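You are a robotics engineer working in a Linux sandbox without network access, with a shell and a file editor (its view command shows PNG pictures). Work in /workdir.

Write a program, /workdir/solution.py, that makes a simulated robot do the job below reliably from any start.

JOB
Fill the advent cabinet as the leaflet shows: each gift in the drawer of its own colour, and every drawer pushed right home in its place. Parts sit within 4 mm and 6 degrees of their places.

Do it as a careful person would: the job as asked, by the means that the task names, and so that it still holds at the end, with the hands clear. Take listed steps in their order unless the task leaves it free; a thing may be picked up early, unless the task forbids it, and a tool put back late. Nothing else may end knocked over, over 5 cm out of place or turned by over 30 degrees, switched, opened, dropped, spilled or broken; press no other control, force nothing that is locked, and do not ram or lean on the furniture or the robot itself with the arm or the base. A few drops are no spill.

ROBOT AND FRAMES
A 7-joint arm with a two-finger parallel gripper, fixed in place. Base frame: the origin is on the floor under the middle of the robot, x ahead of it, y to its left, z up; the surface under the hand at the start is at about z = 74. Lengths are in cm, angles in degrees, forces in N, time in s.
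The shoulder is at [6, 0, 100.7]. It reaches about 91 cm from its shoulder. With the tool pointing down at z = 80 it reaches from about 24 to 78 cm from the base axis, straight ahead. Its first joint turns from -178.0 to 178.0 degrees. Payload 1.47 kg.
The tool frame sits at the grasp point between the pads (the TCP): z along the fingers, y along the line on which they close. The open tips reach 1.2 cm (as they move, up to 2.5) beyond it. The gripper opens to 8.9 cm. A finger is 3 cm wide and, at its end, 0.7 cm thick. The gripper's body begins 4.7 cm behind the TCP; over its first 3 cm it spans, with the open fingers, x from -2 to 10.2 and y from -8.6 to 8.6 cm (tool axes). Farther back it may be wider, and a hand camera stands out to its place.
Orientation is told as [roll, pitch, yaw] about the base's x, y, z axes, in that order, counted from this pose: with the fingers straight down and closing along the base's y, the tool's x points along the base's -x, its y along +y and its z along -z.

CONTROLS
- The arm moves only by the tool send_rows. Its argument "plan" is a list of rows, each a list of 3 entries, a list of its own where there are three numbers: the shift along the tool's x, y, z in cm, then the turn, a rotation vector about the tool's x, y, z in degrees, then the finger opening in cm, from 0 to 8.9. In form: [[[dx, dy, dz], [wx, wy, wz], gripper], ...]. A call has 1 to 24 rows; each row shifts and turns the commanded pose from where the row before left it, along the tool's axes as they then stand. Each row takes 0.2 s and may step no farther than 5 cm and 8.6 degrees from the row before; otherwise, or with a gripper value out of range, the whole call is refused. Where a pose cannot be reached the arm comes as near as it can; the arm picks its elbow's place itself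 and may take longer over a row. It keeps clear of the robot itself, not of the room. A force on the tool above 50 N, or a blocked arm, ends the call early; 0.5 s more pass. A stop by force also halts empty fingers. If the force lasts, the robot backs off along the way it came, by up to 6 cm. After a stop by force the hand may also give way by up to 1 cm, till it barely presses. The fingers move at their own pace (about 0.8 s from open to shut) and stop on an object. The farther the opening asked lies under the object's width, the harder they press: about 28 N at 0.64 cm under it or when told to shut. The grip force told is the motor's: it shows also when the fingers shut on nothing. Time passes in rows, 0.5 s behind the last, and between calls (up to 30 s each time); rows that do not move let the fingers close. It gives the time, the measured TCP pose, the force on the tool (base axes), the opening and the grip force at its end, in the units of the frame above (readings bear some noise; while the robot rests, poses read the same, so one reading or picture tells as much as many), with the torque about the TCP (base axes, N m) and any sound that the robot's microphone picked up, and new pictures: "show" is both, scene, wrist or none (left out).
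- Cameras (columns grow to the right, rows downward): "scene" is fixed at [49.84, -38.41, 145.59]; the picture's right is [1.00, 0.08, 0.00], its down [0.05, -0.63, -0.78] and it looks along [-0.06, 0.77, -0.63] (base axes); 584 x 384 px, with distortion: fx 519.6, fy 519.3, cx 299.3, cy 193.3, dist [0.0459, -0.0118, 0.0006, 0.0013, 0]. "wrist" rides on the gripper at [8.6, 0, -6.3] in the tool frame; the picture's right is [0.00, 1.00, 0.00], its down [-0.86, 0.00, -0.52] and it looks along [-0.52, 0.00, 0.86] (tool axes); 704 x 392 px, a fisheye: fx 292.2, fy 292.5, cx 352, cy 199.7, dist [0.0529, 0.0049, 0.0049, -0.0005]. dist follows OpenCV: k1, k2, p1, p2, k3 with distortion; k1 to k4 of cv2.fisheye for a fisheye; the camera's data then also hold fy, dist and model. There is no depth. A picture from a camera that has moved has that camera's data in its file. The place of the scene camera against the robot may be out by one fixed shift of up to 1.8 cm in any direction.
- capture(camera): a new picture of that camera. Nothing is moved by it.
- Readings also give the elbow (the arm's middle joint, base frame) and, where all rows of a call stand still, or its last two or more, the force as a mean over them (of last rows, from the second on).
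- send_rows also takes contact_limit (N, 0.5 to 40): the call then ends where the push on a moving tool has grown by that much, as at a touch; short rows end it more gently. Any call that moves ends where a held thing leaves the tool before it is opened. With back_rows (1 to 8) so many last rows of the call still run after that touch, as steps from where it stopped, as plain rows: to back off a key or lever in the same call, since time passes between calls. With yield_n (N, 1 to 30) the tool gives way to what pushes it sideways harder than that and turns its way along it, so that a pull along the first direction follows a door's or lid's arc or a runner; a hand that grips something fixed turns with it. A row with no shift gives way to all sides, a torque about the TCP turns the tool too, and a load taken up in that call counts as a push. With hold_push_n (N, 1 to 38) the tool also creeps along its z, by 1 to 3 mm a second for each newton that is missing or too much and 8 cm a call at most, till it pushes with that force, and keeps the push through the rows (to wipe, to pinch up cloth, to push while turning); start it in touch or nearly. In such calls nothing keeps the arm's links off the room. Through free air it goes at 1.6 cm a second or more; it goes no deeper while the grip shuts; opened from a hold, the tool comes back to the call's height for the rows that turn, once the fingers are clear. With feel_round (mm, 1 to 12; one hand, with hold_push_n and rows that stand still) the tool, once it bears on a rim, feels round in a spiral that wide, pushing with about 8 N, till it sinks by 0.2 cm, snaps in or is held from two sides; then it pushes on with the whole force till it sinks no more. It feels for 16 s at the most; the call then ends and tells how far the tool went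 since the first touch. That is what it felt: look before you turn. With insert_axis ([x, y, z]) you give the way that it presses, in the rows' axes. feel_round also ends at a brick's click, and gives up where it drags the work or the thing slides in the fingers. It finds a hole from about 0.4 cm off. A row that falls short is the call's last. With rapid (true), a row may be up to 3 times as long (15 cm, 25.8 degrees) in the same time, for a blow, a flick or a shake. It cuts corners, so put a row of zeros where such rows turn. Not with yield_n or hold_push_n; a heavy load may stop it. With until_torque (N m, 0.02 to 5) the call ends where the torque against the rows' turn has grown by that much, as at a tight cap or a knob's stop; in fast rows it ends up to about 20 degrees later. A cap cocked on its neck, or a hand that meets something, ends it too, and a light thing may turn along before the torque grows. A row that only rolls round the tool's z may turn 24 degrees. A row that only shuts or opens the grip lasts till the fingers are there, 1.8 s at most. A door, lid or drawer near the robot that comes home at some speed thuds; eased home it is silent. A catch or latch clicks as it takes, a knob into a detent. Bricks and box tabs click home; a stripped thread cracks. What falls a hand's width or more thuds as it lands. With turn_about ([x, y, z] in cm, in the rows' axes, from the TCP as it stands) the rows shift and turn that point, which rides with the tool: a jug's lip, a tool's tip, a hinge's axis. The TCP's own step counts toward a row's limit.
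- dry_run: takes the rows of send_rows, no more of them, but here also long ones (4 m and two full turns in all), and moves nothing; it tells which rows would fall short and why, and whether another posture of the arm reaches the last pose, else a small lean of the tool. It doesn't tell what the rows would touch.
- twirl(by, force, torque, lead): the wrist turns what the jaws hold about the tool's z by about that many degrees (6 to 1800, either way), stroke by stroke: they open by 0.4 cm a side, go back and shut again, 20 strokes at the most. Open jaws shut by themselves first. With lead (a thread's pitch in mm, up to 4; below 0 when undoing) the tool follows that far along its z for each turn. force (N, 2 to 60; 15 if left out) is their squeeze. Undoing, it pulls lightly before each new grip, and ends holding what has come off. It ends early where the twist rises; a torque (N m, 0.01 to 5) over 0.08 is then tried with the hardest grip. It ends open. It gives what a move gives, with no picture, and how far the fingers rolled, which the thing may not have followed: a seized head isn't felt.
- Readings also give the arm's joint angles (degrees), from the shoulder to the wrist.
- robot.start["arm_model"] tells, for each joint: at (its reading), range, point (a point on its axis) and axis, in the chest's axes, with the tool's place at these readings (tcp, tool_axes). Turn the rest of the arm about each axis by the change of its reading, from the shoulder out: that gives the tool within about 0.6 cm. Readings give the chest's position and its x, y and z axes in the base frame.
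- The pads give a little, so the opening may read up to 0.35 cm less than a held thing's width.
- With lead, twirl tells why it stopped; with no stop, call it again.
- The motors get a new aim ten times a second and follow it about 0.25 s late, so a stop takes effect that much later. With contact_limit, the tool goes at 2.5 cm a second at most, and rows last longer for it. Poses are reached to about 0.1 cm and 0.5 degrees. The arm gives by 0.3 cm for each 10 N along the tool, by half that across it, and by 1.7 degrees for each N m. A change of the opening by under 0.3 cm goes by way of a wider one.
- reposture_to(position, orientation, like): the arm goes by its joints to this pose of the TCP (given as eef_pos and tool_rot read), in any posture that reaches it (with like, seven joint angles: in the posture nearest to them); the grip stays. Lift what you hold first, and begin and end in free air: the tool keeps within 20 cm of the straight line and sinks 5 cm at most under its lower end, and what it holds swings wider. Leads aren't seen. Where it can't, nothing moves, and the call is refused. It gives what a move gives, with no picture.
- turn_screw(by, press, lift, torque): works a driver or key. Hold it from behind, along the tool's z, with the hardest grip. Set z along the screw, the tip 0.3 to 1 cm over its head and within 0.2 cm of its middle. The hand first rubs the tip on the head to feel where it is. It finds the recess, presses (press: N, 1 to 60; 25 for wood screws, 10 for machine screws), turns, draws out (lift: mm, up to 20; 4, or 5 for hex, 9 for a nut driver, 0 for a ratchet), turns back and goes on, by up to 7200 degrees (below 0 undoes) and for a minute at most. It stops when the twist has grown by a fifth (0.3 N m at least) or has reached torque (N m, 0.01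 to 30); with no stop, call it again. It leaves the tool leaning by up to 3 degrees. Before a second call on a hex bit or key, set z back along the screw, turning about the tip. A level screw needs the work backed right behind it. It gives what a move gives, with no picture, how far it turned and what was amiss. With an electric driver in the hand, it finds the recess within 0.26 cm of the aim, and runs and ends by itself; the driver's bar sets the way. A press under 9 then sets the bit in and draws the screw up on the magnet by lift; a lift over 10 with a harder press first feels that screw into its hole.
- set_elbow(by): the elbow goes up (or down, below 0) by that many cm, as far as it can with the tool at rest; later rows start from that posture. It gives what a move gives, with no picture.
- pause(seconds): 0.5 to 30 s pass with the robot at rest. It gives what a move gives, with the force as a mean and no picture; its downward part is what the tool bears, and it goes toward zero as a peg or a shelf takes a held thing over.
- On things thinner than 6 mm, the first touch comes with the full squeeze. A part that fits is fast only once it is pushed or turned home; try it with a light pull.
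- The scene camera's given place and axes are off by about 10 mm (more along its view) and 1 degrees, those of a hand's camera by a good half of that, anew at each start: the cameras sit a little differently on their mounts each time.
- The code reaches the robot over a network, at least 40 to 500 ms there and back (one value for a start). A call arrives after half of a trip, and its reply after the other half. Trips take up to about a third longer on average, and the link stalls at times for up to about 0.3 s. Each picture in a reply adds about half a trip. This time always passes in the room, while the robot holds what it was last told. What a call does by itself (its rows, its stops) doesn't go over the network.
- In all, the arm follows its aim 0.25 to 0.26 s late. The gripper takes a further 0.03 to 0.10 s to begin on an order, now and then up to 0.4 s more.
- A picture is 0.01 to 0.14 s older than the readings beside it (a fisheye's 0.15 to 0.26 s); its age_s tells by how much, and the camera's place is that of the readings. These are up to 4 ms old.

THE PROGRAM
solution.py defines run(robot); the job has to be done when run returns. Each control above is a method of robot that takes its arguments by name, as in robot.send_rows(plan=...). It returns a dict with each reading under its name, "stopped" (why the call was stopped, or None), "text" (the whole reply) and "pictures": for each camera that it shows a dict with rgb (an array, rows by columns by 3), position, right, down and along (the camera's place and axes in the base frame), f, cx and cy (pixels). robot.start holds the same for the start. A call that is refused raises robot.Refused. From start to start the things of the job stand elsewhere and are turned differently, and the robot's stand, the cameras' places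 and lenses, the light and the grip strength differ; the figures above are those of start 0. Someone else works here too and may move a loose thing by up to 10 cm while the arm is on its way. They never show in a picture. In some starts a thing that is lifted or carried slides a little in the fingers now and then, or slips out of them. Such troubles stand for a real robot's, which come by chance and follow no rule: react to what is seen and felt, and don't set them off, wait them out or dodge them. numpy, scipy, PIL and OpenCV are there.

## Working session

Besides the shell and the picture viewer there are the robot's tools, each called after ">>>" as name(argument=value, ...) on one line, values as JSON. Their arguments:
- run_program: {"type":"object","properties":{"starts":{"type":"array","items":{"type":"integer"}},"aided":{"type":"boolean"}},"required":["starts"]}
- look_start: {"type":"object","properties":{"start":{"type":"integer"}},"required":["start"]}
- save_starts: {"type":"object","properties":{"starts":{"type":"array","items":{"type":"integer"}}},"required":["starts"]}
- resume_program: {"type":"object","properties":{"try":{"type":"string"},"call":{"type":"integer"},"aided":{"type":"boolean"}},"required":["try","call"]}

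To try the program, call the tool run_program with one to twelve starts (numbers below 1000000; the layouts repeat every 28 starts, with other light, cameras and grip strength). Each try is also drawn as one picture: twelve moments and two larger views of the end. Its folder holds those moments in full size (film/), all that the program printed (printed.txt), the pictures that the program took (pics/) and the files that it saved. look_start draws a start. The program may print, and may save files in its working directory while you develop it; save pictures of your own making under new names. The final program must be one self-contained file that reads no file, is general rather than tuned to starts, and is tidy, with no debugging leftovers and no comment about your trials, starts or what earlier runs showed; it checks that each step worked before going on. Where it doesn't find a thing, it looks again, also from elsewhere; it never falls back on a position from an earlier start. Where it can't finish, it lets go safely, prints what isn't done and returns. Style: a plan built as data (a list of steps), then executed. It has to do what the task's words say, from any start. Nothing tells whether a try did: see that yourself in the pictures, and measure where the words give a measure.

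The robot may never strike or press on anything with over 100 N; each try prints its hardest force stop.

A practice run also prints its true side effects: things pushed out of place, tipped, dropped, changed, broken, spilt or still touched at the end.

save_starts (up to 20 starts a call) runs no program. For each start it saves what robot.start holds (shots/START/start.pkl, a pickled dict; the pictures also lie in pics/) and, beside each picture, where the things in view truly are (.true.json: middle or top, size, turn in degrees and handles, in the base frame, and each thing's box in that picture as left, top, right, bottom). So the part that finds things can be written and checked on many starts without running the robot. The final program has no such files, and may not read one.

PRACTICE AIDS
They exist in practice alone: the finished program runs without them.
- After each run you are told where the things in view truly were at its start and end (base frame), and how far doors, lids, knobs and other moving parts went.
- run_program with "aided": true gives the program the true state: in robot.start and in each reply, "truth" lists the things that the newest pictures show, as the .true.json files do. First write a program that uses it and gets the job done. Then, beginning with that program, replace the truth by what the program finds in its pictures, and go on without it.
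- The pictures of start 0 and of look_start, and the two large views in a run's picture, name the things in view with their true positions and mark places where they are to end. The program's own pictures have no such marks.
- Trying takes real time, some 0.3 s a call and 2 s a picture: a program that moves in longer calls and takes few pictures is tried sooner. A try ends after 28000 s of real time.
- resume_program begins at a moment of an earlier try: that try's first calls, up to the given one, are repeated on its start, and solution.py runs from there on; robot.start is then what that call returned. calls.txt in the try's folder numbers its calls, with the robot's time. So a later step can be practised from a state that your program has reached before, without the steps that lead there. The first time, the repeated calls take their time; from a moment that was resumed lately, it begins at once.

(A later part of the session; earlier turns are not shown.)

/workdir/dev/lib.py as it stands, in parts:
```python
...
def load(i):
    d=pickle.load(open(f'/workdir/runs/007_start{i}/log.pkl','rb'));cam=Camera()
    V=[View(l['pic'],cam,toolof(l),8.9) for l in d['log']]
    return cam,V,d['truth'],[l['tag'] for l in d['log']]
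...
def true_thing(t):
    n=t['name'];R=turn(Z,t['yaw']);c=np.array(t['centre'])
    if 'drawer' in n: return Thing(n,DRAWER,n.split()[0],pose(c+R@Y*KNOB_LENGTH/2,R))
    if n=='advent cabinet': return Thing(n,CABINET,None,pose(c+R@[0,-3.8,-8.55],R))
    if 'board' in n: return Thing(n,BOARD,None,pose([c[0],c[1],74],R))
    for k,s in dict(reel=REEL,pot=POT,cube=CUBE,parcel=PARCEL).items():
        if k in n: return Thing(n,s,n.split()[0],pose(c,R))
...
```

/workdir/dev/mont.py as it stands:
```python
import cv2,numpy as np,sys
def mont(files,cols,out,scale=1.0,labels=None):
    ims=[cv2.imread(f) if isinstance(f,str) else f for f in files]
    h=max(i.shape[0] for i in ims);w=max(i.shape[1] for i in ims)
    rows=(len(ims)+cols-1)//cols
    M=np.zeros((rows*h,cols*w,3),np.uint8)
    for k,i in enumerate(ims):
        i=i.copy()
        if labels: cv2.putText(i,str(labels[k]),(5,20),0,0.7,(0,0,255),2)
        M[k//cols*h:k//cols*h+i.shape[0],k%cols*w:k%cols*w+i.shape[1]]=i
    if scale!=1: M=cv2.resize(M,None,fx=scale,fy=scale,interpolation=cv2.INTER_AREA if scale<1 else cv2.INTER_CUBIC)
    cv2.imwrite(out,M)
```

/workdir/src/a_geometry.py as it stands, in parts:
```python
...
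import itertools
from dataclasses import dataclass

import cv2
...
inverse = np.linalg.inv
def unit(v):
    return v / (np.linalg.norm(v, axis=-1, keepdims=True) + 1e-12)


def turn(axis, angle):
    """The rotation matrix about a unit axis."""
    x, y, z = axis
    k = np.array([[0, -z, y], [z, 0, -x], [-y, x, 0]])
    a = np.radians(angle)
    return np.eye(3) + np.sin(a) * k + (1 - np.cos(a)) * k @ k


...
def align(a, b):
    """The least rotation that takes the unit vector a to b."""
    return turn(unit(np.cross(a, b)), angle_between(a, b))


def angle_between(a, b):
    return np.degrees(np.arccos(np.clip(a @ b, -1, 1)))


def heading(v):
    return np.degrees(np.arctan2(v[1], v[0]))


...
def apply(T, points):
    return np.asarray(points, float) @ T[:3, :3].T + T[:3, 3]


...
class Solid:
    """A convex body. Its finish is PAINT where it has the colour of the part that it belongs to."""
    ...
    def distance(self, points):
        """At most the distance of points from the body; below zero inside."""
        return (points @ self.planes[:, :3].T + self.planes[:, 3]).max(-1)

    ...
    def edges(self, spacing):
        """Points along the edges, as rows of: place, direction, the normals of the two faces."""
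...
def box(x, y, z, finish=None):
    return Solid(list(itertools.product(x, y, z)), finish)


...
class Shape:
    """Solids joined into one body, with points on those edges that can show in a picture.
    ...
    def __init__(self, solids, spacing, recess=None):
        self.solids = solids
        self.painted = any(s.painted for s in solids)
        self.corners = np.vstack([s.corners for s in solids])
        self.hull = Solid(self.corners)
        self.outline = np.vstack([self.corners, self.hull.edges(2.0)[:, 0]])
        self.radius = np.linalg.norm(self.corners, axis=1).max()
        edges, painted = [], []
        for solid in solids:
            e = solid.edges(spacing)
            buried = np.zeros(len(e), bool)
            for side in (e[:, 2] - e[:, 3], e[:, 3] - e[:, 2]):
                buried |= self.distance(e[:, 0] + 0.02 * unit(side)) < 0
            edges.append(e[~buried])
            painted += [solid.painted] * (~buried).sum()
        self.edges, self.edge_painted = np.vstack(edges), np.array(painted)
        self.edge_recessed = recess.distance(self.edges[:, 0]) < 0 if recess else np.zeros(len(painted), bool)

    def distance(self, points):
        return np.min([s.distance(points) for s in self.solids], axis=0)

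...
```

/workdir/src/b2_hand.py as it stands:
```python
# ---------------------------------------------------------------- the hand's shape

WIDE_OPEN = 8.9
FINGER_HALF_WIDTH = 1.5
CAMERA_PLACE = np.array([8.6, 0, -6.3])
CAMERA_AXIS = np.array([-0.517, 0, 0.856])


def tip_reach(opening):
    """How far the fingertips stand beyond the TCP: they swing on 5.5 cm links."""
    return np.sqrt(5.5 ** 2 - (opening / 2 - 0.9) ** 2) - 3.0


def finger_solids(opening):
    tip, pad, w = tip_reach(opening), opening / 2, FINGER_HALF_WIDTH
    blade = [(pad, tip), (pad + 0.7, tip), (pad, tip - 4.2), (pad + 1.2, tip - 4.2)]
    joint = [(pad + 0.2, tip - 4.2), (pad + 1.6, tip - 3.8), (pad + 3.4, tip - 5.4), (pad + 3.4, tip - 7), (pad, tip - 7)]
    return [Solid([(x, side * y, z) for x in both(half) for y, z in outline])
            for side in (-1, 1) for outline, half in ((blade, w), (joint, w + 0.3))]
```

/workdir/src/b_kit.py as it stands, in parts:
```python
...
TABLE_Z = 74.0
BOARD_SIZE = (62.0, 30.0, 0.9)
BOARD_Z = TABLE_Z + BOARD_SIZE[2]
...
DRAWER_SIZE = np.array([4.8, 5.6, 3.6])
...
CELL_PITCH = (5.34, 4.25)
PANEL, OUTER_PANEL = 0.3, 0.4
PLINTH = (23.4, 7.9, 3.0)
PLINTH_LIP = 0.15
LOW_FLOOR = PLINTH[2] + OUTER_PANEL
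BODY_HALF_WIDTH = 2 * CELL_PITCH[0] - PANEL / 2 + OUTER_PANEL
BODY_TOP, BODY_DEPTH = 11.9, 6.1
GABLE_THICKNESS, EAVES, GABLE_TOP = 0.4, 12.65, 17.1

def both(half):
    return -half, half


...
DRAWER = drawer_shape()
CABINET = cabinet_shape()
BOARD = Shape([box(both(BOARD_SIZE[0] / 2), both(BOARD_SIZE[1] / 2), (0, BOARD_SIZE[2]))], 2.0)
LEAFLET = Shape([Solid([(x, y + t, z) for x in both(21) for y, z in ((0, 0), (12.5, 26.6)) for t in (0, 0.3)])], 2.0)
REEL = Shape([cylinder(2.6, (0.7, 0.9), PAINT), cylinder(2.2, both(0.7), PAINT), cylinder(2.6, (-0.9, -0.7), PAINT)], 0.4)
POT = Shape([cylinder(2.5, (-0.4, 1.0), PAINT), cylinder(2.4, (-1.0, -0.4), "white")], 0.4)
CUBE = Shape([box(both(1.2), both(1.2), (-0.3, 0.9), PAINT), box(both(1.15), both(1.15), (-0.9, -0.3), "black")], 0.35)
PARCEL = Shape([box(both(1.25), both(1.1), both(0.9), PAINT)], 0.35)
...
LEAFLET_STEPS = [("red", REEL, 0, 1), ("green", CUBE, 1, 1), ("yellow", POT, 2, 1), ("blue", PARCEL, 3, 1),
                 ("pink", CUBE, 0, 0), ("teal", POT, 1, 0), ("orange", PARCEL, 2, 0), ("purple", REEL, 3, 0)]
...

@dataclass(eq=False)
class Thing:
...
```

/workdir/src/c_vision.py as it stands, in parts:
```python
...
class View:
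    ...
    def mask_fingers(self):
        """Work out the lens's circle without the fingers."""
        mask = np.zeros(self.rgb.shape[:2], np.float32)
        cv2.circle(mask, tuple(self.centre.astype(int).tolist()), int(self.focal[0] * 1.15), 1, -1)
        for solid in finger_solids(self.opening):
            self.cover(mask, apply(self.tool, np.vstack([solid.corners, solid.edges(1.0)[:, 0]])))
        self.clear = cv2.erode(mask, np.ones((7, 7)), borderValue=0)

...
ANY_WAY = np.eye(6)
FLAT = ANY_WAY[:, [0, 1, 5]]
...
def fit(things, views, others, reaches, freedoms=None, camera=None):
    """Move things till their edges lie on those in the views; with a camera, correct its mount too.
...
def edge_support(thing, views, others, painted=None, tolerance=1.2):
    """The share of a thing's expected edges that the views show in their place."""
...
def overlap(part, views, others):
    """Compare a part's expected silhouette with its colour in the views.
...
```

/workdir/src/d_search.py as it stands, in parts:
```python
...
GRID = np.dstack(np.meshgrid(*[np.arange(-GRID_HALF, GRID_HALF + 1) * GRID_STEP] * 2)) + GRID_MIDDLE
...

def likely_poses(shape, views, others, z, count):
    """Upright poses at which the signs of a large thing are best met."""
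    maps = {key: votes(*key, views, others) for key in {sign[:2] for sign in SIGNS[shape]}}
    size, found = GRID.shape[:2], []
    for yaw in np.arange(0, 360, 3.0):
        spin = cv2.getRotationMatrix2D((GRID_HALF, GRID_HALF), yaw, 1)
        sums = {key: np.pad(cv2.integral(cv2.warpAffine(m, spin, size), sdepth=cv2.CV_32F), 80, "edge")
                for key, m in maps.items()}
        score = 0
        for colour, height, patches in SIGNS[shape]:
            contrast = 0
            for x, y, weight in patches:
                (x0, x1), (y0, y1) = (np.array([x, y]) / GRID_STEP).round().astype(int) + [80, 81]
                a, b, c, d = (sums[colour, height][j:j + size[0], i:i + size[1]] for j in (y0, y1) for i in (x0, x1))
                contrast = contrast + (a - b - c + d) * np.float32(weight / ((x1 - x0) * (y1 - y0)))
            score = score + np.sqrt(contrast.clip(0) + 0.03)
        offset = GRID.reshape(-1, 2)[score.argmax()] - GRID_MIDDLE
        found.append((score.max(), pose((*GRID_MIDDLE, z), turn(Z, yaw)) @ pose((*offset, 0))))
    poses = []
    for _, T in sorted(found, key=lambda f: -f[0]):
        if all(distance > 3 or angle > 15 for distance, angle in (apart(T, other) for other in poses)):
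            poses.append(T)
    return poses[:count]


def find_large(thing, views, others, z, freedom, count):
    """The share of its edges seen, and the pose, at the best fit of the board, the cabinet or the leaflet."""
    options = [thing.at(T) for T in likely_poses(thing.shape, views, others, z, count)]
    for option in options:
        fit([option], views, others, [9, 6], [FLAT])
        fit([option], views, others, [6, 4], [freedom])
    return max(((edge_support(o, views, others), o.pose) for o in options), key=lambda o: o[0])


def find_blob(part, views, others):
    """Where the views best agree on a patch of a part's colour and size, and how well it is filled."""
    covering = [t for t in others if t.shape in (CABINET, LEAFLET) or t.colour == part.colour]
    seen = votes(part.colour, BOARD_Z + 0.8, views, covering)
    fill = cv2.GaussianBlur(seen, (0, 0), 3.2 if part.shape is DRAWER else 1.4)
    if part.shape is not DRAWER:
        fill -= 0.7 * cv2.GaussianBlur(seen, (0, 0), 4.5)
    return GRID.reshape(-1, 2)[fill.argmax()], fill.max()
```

```bash
cd /workdir && python - <<'E'
s=open('src/b_kit.py').read()
s=s.replace("((0, 0), (12.5, 26.6))","((0, 0.3), (14.8, 25.9))").replace("LOW_FLOOR = PLINTH[2] + OUTER_PANEL","LOW_FLOOR = 3.55")
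a=s.index('@dataclass')
s=s[:a]+'''# The ways a part can lie: which of its axes is up, and the turn after which it looks the same again.
RESTS = {DRAWER: [(Z, 180)],
         REEL: [(Z, 1), (Y, 180)],
         POT: [(Z, 1), (Y, 360), (-Z, 1)],
         CUBE: [(Z, 90), (Y, 360), (-Z, 90)],
         PARCEL: [(Z, 180), (Y, 180), (X, 180)]}


class Thing:
    """A shape at a pose. While it has a holder (a drawer, the cabinet or the hand), it moves along with that."""

    def __init__(self, name, shape, colour=None, T=None):
        self.name, self.shape, self.colour = name, shape, colour
        self.holder, self.offset = None, T

    @property
    def pose(self):
        return self.offset if self.holder is None else self.holder.pose @ self.offset

    @pose.setter
    def pose(self, T):
        self.offset = T if self.holder is None else inverse(self.holder.pose) @ T

    @property
    def place(self):
        return self.pose[:3, 3]

    @property
    def tilt(self):
        return angle_between(self.pose[:3, 2], Z)

    @property
    def bottom(self):
        return apply(self.pose, self.shape.corners)[:, 2].min()

    def at(self, T):
        return Thing(self.name, self.shape, self.colour, T)

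    def put(self, T, holder=None):
        self.holder = holder
        self.pose = T


def standing(shape, place, R, floor):
    """The pose in which a shape, turned by R, stands on a floor."""
    return pose((*place[:2], floor - (shape.corners @ R[2]).min()), R)


def cell(column, row):
    """The pose of a drawer that is home, in the cabinet's frame."""
    return pose(((column - 1.5) * CELL_PITCH[0], DRAWER_SIZE[1] / 2 + HOME_DEPTH,
                 LOW_FLOOR + row * CELL_PITCH[1] + DRAWER_SIZE[2] / 2))


'''
s=s.replace("GABLE_THICKNESS, EAVES","HOME_DEPTH = 0.15\nGABLE_THICKNESS, EAVES")
open('src/b_kit.py','w').write(s)
s=open('src/a_geometry.py').read()
s=s.replace("from dataclasses import dataclass\n","from functools import lru_cache\n")
s=s.replace('''    """The least rotation that takes the unit vector a to b."""
    return turn(unit(np.cross(a, b)), angle_between(a, b))''','''    """The least rotation that takes the unit vector a to b."""
    axis = np.cross(a, b)
    return turn(unit(axis if axis.any() else np.cross(a, (1, 2, 0))), angle_between(a, b))''')
s=s.replace('''        self.corners = np.vstack([s.corners for s in solids])
''','''        self.corners = np.vstack([s.corners for s in solids])
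        self.planes = np.vstack([s.planes for s in solids])
        self.firsts = np.cumsum([0] + [len(s.planes) for s in solids[:-1]])
''').replace('''        return np.min([s.distance(points) for s in self.solids], axis=0)''','''        heights = points @ self.planes[:, :3].T + self.planes[:, 3]
        return np.maximum.reduceat(heights, self.firsts, axis=1).min(1)''').replace('''        self.edge_recessed =''','''        self.points = np.vstack([self.corners, self.edges[:, 0]])
        self.edge_recessed =''')
s+='''
def gap(first, second, far=2.5):
    """About the distance between two things, up to far; below zero if they cut into each other."""
    least = far
    if np.linalg.norm(first.place - second.place) < first.shape.radius + second.shape.radius + far:
        for a, b in ((first, second), (second, first)):
            points = apply(inverse(a.pose) @ b.pose, b.shape.points)
            points = points[((points > a.shape.low - far) & (points < a.shape.high + far)).all(1)]
            if len(points):
                least = min(least, a.shape.distance(points).min())
    return least


'''
s=s.replace("        self.radius = np.linalg","        self.low, self.high = self.corners.min(0), self.corners.max(0)\n        self.radius = np.linalg")
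open('src/a_geometry.py','w').write(s)
s=open('src/b2_hand.py').read()
a=s.index('def finger_solids')
s=s[:a]+'''def finger_solids(opening):
    tip, pad, w = tip_reach(opening), opening / 2, FINGER_HALF_WIDTH
    end = [(0, 0), (0.7, 0), (0.7, TIP_LENGTH), (0, TIP_LENGTH)]
    blade = [(0, TIP_LENGTH), (1.5, TIP_LENGTH), (1.5, 4.2), (0, 4.2)]
    knuckle = [(0, 4.2), (1.6, 3.9), (3.4, 5.4), (3.4, 7.5), (0, 7.5)]
    return [Solid([(x, side * (pad + y), tip - z) for x in both(w) for y, z in outline])
            for side in (-1, 1) for outline in (end, blade, knuckle)]


@lru_cache(None)
def hand_shape(opening):
    """The fingers, the gripper's body with its connector, the camera on its strut, and the wrist."""
    strut = [(x, y, z) for y in both(2.0) for x, z in ((6.8, -4.6), (10.3, -4.6), (10.3, -9), (6, -17), (3, -17))]
    body = [box(both(2.2), both(6), (-7.8, -4.7)), box(both(3.9), both(6.2), (-17, -7.7)),
            box((-6.8, -3.8), both(2.5), (-15.5, -9.5)), Solid(strut), box(both(5), both(5.5), (-30, -16.9))]
    return Shape(finger_solids(opening) + body, 1.1)


'''
s=s.replace("FINGER_HALF_WIDTH = 1.5\n","FINGER_HALF_WIDTH, TIP_LENGTH = 1.5, 0.75\n")
open('src/b2_hand.py','w').write(s)
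s=open('src/d_search.py').read()
s=s.replace('''    size, found = GRID.shape[:2], []
    for yaw in np.arange(0, 360, 3.0):''','''    size, found = GRID.shape[:2], []
    for yaw in yaws:''').replace("def likely_poses(shape, views, others, z, count):","def likely_poses(shape, views, others, z, yaws, count):")
a=s.index('def find_large');b=s.index('def find_blob')
s=s[:a]+'''def best_fit(thing, poses, views, others, freedom):
    """Fit a large thing from each of the poses. Gives the share of its edges seen at the best, and that pose."""
    options = [thing.at(T) for T in poses]
    for option in options:
        fit([option], views, others, [9, 6], [FLAT])
        fit([option], views, others, [6, 4], [freedom])
    return max(((edge_support(o, views, others), o.pose) for o in options), key=lambda o: o[0])


'''+s[b:]
s+='''

def board_margin(board, points):
    """How far points lie inside the board's outline, seen from above."""
    return (np.array(BOARD_SIZE[:2]) / 2 - np.abs(apply(inverse(board.pose), points)[..., :2])).min(-1)


def likeness(part, views, others):
    """A score for a part's pose: about 1 where the views show it just so."""
    cover, trim, _ = overlap(part, views, others)
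    return 0.7 * cover + 0.3 * edge_support(part, views, others) + 0.15 * trim


def find_rest(part, place, views, others, board):
    """Try the ways in which a part may lie near a place: on the board, beside it, or leaning on its edge."""
    shape, middle = part.shape, np.array([*place[:2], BOARD_Z])
    margin, near = board_margin(board, middle), shape.radius + 0.3
    floors = [z for z, possible in ((BOARD_Z, margin > -0.6), (TABLE_Z, margin < 0.6 - shape.high[1])) if possible]
    inward = unit(np.array([board_margin(board, middle + 0.1 * axis) - margin for axis in (X, Y, Z)]))
    lean = turn(np.cross(inward, Z), np.degrees(np.arctan(0.8 / shape.radius)))
    options = []
    for up, period in RESTS[shape]:
        for yaw in range(0, period, 30 if period < 360 else 45):
            R, doubt = turn(Z, yaw) @ align(up, Z), 0.0 if up is Z else 0.04
            options += [(part.at(standing(shape, place, R, z)), FLAT, doubt) for z in floors]
            if abs(margin) < near:
                options.append((part.at(standing(shape, place, lean @ R, TABLE_Z)), ANY_WAY, doubt + 0.02))
    for option, freedom, _ in options:
        fit([option], views[:2], others, [8, 5], [freedom])
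    options.sort(key=lambda o: o[2] - sum(np.multiply(overlap(o[0], views[:2], others), (1, 0.2, 0))))
    scored = []
    for option, freedom, doubt in options[:6]:
        fit([option], views, others, [5, 3, 3], [freedom])
        if freedom is FLAT or abs(option.bottom - TABLE_Z) < 0.6:
            scored.append((likeness(option, views, others) - doubt, option.pose))
    return max(scored, key=lambda o: o[0], default=(0, None))


def face_knob(drawer, views, others):
    """Of a drawer's two poses with the same silhouette, the one at which the knob shows."""
    options = [drawer.at(drawer.pose @ pose(R=turn(Z, a))) for a in (0, 180)]
    return max(options, key=lambda o: overlap(o, views, others)[1] + 2 * edge_support(o, views, others, False)).pose
'''
open('src/d_search.py','w').write(s)
E
cat > dev/t2.py <<'E'
from lib import *
def pool(i):
    cam,V,T,tags=load(i);close=V[6:];V=V[:6];t0=time.time();out=[]
    b=Thing('board',BOARD);s,b.pose=best_fit(b,likely_poses(BOARD,V,[],74,range(0,180,3),1),V,[],FLAT)
    fit([b],V,[],[10,7,4,3],[FLAT],cam)
    for v in V:v.mask_fingers()
    c=Thing('cab',CABINET);P=likely_poses(CABINET,V,[],BOARD_Z,range(0,360,3),2);P+=[p@pose((0,7.6,0),turn(Z,180)) for p in P]
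    sc,c.pose=best_fit(c,P,V,[],ANY_WAY)
    l=Thing('leaflet',LEAFLET);face=heading(b.place)-90
    sl,l.pose=best_fit(l,likely_poses(LEAFLET,V,[c],74,face+np.arange(-60,61,3),3),V,[c],FLAT)
    tc=true_thing(T['advent cabinet'])
    print(i,'cab %.2f'%sc,c.place-tc.place,'leaf %.2f'%sl,l.place[:2],round(heading(l.pose[:3,0])),'t %.1f'%(time.time()-t0))
    O=[c,l];t0=time.time()
    for kind in (0,1):
      for col,g,_,_ in LEAFLET_STEPS:
        p=Thing(col+(' gift' if kind else ' drawer'),g if kind else DRAWER,col)
        xy,fill=find_blob(p,V,O)
        near=sorted(V,key=lambda v:np.linalg.norm(v.eye-[*xy,76])+1e3*(overlap(p.at(pose((*xy,76))),[v],O)[2]<.7))[:4]
        sc,p.pose=find_rest(p,xy,near,O,b)
        if p.pose is None: print('   none',p.name,xy,fill);continue
        if not kind:p.pose=face_knob(p,near,O)
        O.append(p)
        t=[t for n,t in T.items() if n.startswith(col) and ('drawer' in n)!=kind]
        if t:
            t=t[0];tt=true_thing(t);e=np.linalg.norm((p.place-tt.place)[:2]);per={DRAWER:360,CUBE:90,PARCEL:180}.get(p.shape,1e-3)
            ey=(heading(p.pose[:3,0])-t['yaw']+per/2)%per-per/2
            if e>.35 or abs(ey)>6 or abs(p.tilt-t['tilt'])>5 or sc<.75 or fill<.35: print('   %s fill %.2f sc %.2f err %.2f dz %.2f yaw %.0f tilt %.0f/%d'%(t['name'],fill,sc,e,p.place[2]-tt.place[2],ey,p.tilt,t['tilt']))
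    print('   t %.1f'%(time.time()-t0))
for i in eval(sys.argv[1]):pool(i)
E
cd dev; export OMP_NUM_THREADS=1 OPENBLAS_NUM_THREADS=1; (python t2.py 'SS[:6]' > a.txt 2>&1 & python t2.py 'SS[6:]' > b.txt 2>&1; wait); cat a.txt b.txt
```

```text
0 cab 0.84 [-0.06  0.19  0.09] leaf 0.76 [68.1  37.66] -43 t 4.4
   red ribbon reel fill 0.53 sc 0.73 err 0.18 dz 0.00 yaw -0 tilt 0/0
   yellow glitter pot fill 0.27 sc 0.46 err 0.34 dz 0.40 yaw -0 tilt 167/0
   blue tiny parcel fill 0.28 sc 0.71 err 0.23 dz 0.00 yaw 0 tilt 0/0
   pink ink cube fill 0.54 sc 0.55 err 0.31 dz 0.00 yaw 1 tilt 0/0
   teal glitter pot fill 0.70 sc 0.72 err 0.24 dz 0.00 yaw 0 tilt 0/0
   orange tiny parcel fill 0.35 sc 0.65 err 0.18 dz 0.00 yaw -0 tilt 0/0
   purple ribbon reel fill 0.47 sc 0.69 err 0.18 dz 0.00 yaw 0 tilt 0/0
   t 14.0
1 cab 0.88 [-0.4   0.09  0.27] leaf 0.77 [ 72.02 -16.95] -92 t 3.3
   blue tiny parcel fill 0.32 sc 0.74 err 0.09 dz 0.00 yaw 0 tilt 0/0
   orange tiny parcel fill 0.42 sc 0.65 err 0.13 dz 0.00 yaw 0 tilt 0/0
   t 13.0
3 cab 0.87 [-0.22 -0.28  0.12] leaf 0.72 [65.99 37.01] -40 t 3.6
   blue drawer fill 0.82 sc 0.86 err 0.15 dz 0.00 yaw 180 tilt 0/0
   blue tiny parcel fill 0.36 sc 0.70 err 0.10 dz 0.00 yaw -1 tilt 0/0
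   teal glitter pot fill 0.50 sc 0.73 err 0.04 dz 0.06 yaw 0 tilt 90/91
   orange tiny parcel fill 0.36 sc 0.65 err 0.11 dz 0.00 yaw 2 tilt 0/0
   t 14.8
4 cab 0.84 [ 0.05 -0.13  0.03] leaf 0.82 [69.77 64.95] 0 t 4.4
   pink drawer fill 0.77 sc 0.68 err 0.23 dz -0.69 yaw 91 tilt 6/17
   red ribbon reel fill 0.51 sc 0.68 err 0.19 dz 0.00 yaw 0 tilt 0/0
   yellow glitter pot fill 0.35 sc 0.57 err 0.30 dz 0.00 yaw 0 tilt 0/0
   blue tiny parcel fill 0.36 sc 0.71 err 0.19 dz 0.00 yaw 1 tilt 0/0
   pink ink cube fill 0.52 sc 0.54 err 0.08 dz 0.00 yaw 0 tilt 0/0
   teal glitter pot fill 0.69 sc 0.74 err 0.14 dz 0.00 yaw 0 tilt 0/0
   orange tiny parcel fill 0.24 sc 0.56 err 0.20 dz 0.00 yaw -0 tilt 0/0
   t 16.2
5 cab 0.80 [-0.04 -0.19  0.1 ] leaf 0.71 [76.09 32.55] -44 t 3.9
   yellow glitter pot fill 0.71 sc 0.74 err 0.13 dz 0.00 yaw -0 tilt 0/0
   blue tiny parcel fill 0.47 sc 0.71 err 0.11 dz 0.00 yaw 2 tilt 0/0
   orange tiny parcel fill 0.34 sc 0.68 err 0.13 dz 0.00 yaw 2 tilt 0/0
   t 12.9
6 cab 0.79 [-0.12 -0.09  0.17] leaf 0.63 [72.98 26.92] -38 t 3.6
   blue drawer fill 0.79 sc 0.74 err 0.06 dz 0.00 yaw 1 tilt 0/0
   purple drawer fill 0.83 sc 0.73 err 0.08 dz 0.00 yaw 0 tilt 0/0
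   red ribbon reel fill 0.57 sc 0.72 err 0.05 dz 0.00 yaw -0 tilt 0/0
   blue tiny parcel fill 0.34 sc 0.67 err 0.08 dz 0.00 yaw 1 tilt 0/0
   pink ink cube fill 0.69 sc 0.70 err 0.11 dz 0.00 yaw -0 tilt 0/0
   teal glitter pot fill 0.64 sc 0.76 err 0.16 dz 0.17 yaw -0 tilt 39/29
   orange tiny parcel fill 0.51 sc 0.66 err 0.13 dz 0.11 yaw 3 tilt 22/23
   t 15.5
7 cab 0.84 [-0.11 -0.17  0.13] leaf 0.71 [70.23 34.26] -43 t 4.4
   pink drawer fill 0.76 sc 0.75 err 0.09 dz 0.00 yaw -0 tilt 0/0
   blue tiny parcel fill 0.33 sc 0.59 err 0.13 dz 0.00 yaw 0 tilt 0/0
   orange tiny parcel fill 0.29 sc 0.59 err 0.10 dz 0.00 yaw 1 tilt 0/0
   purple ribbon reel fill 0.53 sc 0.70 err 0.09 dz 0.00 yaw -0 tilt 0/0
   t 13.0
8 cab 0.85 [-0.25 -0.27  0.1 ] leaf 0.61 [86.38 19.77] -43 t 3.4
   purple drawer fill 0.79 sc 0.73 err 0.05 dz 0.00 yaw 1 tilt 0/0
   red ribbon reel fill 0.54 sc 0.74 err 0.05 dz 0.00 yaw 0 tilt 0/0
   yellow glitter pot fill 0.56 sc 0.73 err 0.14 dz 0.00 yaw 0 tilt 0/0
   blue tiny parcel fill 0.40 sc 0.70 err 0.06 dz 0.00 yaw -1 tilt 0/0
   teal glitter pot fill 0.69 sc 0.73 err 0.08 dz 0.00 yaw 0 tilt 0/0
   orange tiny parcel fill 0.46 sc 0.69 err 0.08 dz -0.03 yaw 0 tilt 23/20
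   t 13.1
9 cab 0.87 [0.07 0.16 0.07] leaf 0.54 [92.12 10.82] -27 t 3.9
   blue tiny parcel fill 0.37 sc 0.69 err 0.14 dz 0.00 yaw -3 tilt 0/0
   pink ink cube fill 0.65 sc 0.61 err 0.21 dz 0.00 yaw -1 tilt 0/0
   orange tiny parcel fill 0.53 sc 0.70 err 0.23 dz 0.16 yaw 1 tilt 28/27
   t 16.7
10 cab 0.84 [ 0.05 -0.12  0.06] leaf 0.55 [86.56 21.01] -41 t 3.9
   red ribbon reel fill 0.52 sc 0.72 err 0.10 dz 0.00 yaw -0 tilt 0/0
   green ink cube fill 0.49 sc 0.66 err 0.16 dz -0.00 yaw -1 tilt 90/90
   yellow glitter pot fill 0.68 sc 0.81 err 0.30 dz -0.40 yaw 0 tilt 0/30
   blue tiny parcel fill 0.30 sc 0.68 err 0.23 dz 0.00 yaw 2 tilt 0/0
   pink ink cube fill 0.66 sc 0.72 err 0.15 dz 0.00 yaw -3 tilt 0/0
   orange tiny parcel fill 0.35 sc 0.59 err 0.20 dz 0.00 yaw 1 tilt 0/0
   t 15.4
11 cab 0.82 [-0.23 -0.13  0.22] leaf 0.71 [74.   38.84] -46 t 3.5
   green ink cube fill 0.70 sc 0.75 err 0.15 dz 0.00 yaw -6 tilt 0/0
   blue tiny parcel fill 0.40 sc 0.69 err 0.25 dz 0.00 yaw 1 tilt 0/0
   pink ink cube fill 0.66 sc 0.68 err 0.16 dz 0.00 yaw -0 tilt 0/0
   orange tiny parcel fill 0.28 sc 0.56 err 0.10 dz 0.00 yaw 0 tilt 0/0
   t 13.9
12 cab 0.87 [ 0.08 -0.02  0.18] leaf 0.63 [94.07  7.67] -35 t 3.8
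   green ink cube fill 0.68 sc 0.75 err 0.13 dz 0.03 yaw 5 tilt 32/26
   blue tiny parcel fill 0.34 sc 0.61 err 0.05 dz 0.00 yaw -1 tilt 0/0
   orange tiny parcel fill 0.57 sc 0.72 err 0.06 dz 0.25 yaw 1 tilt 88/90
   t 16.0
```

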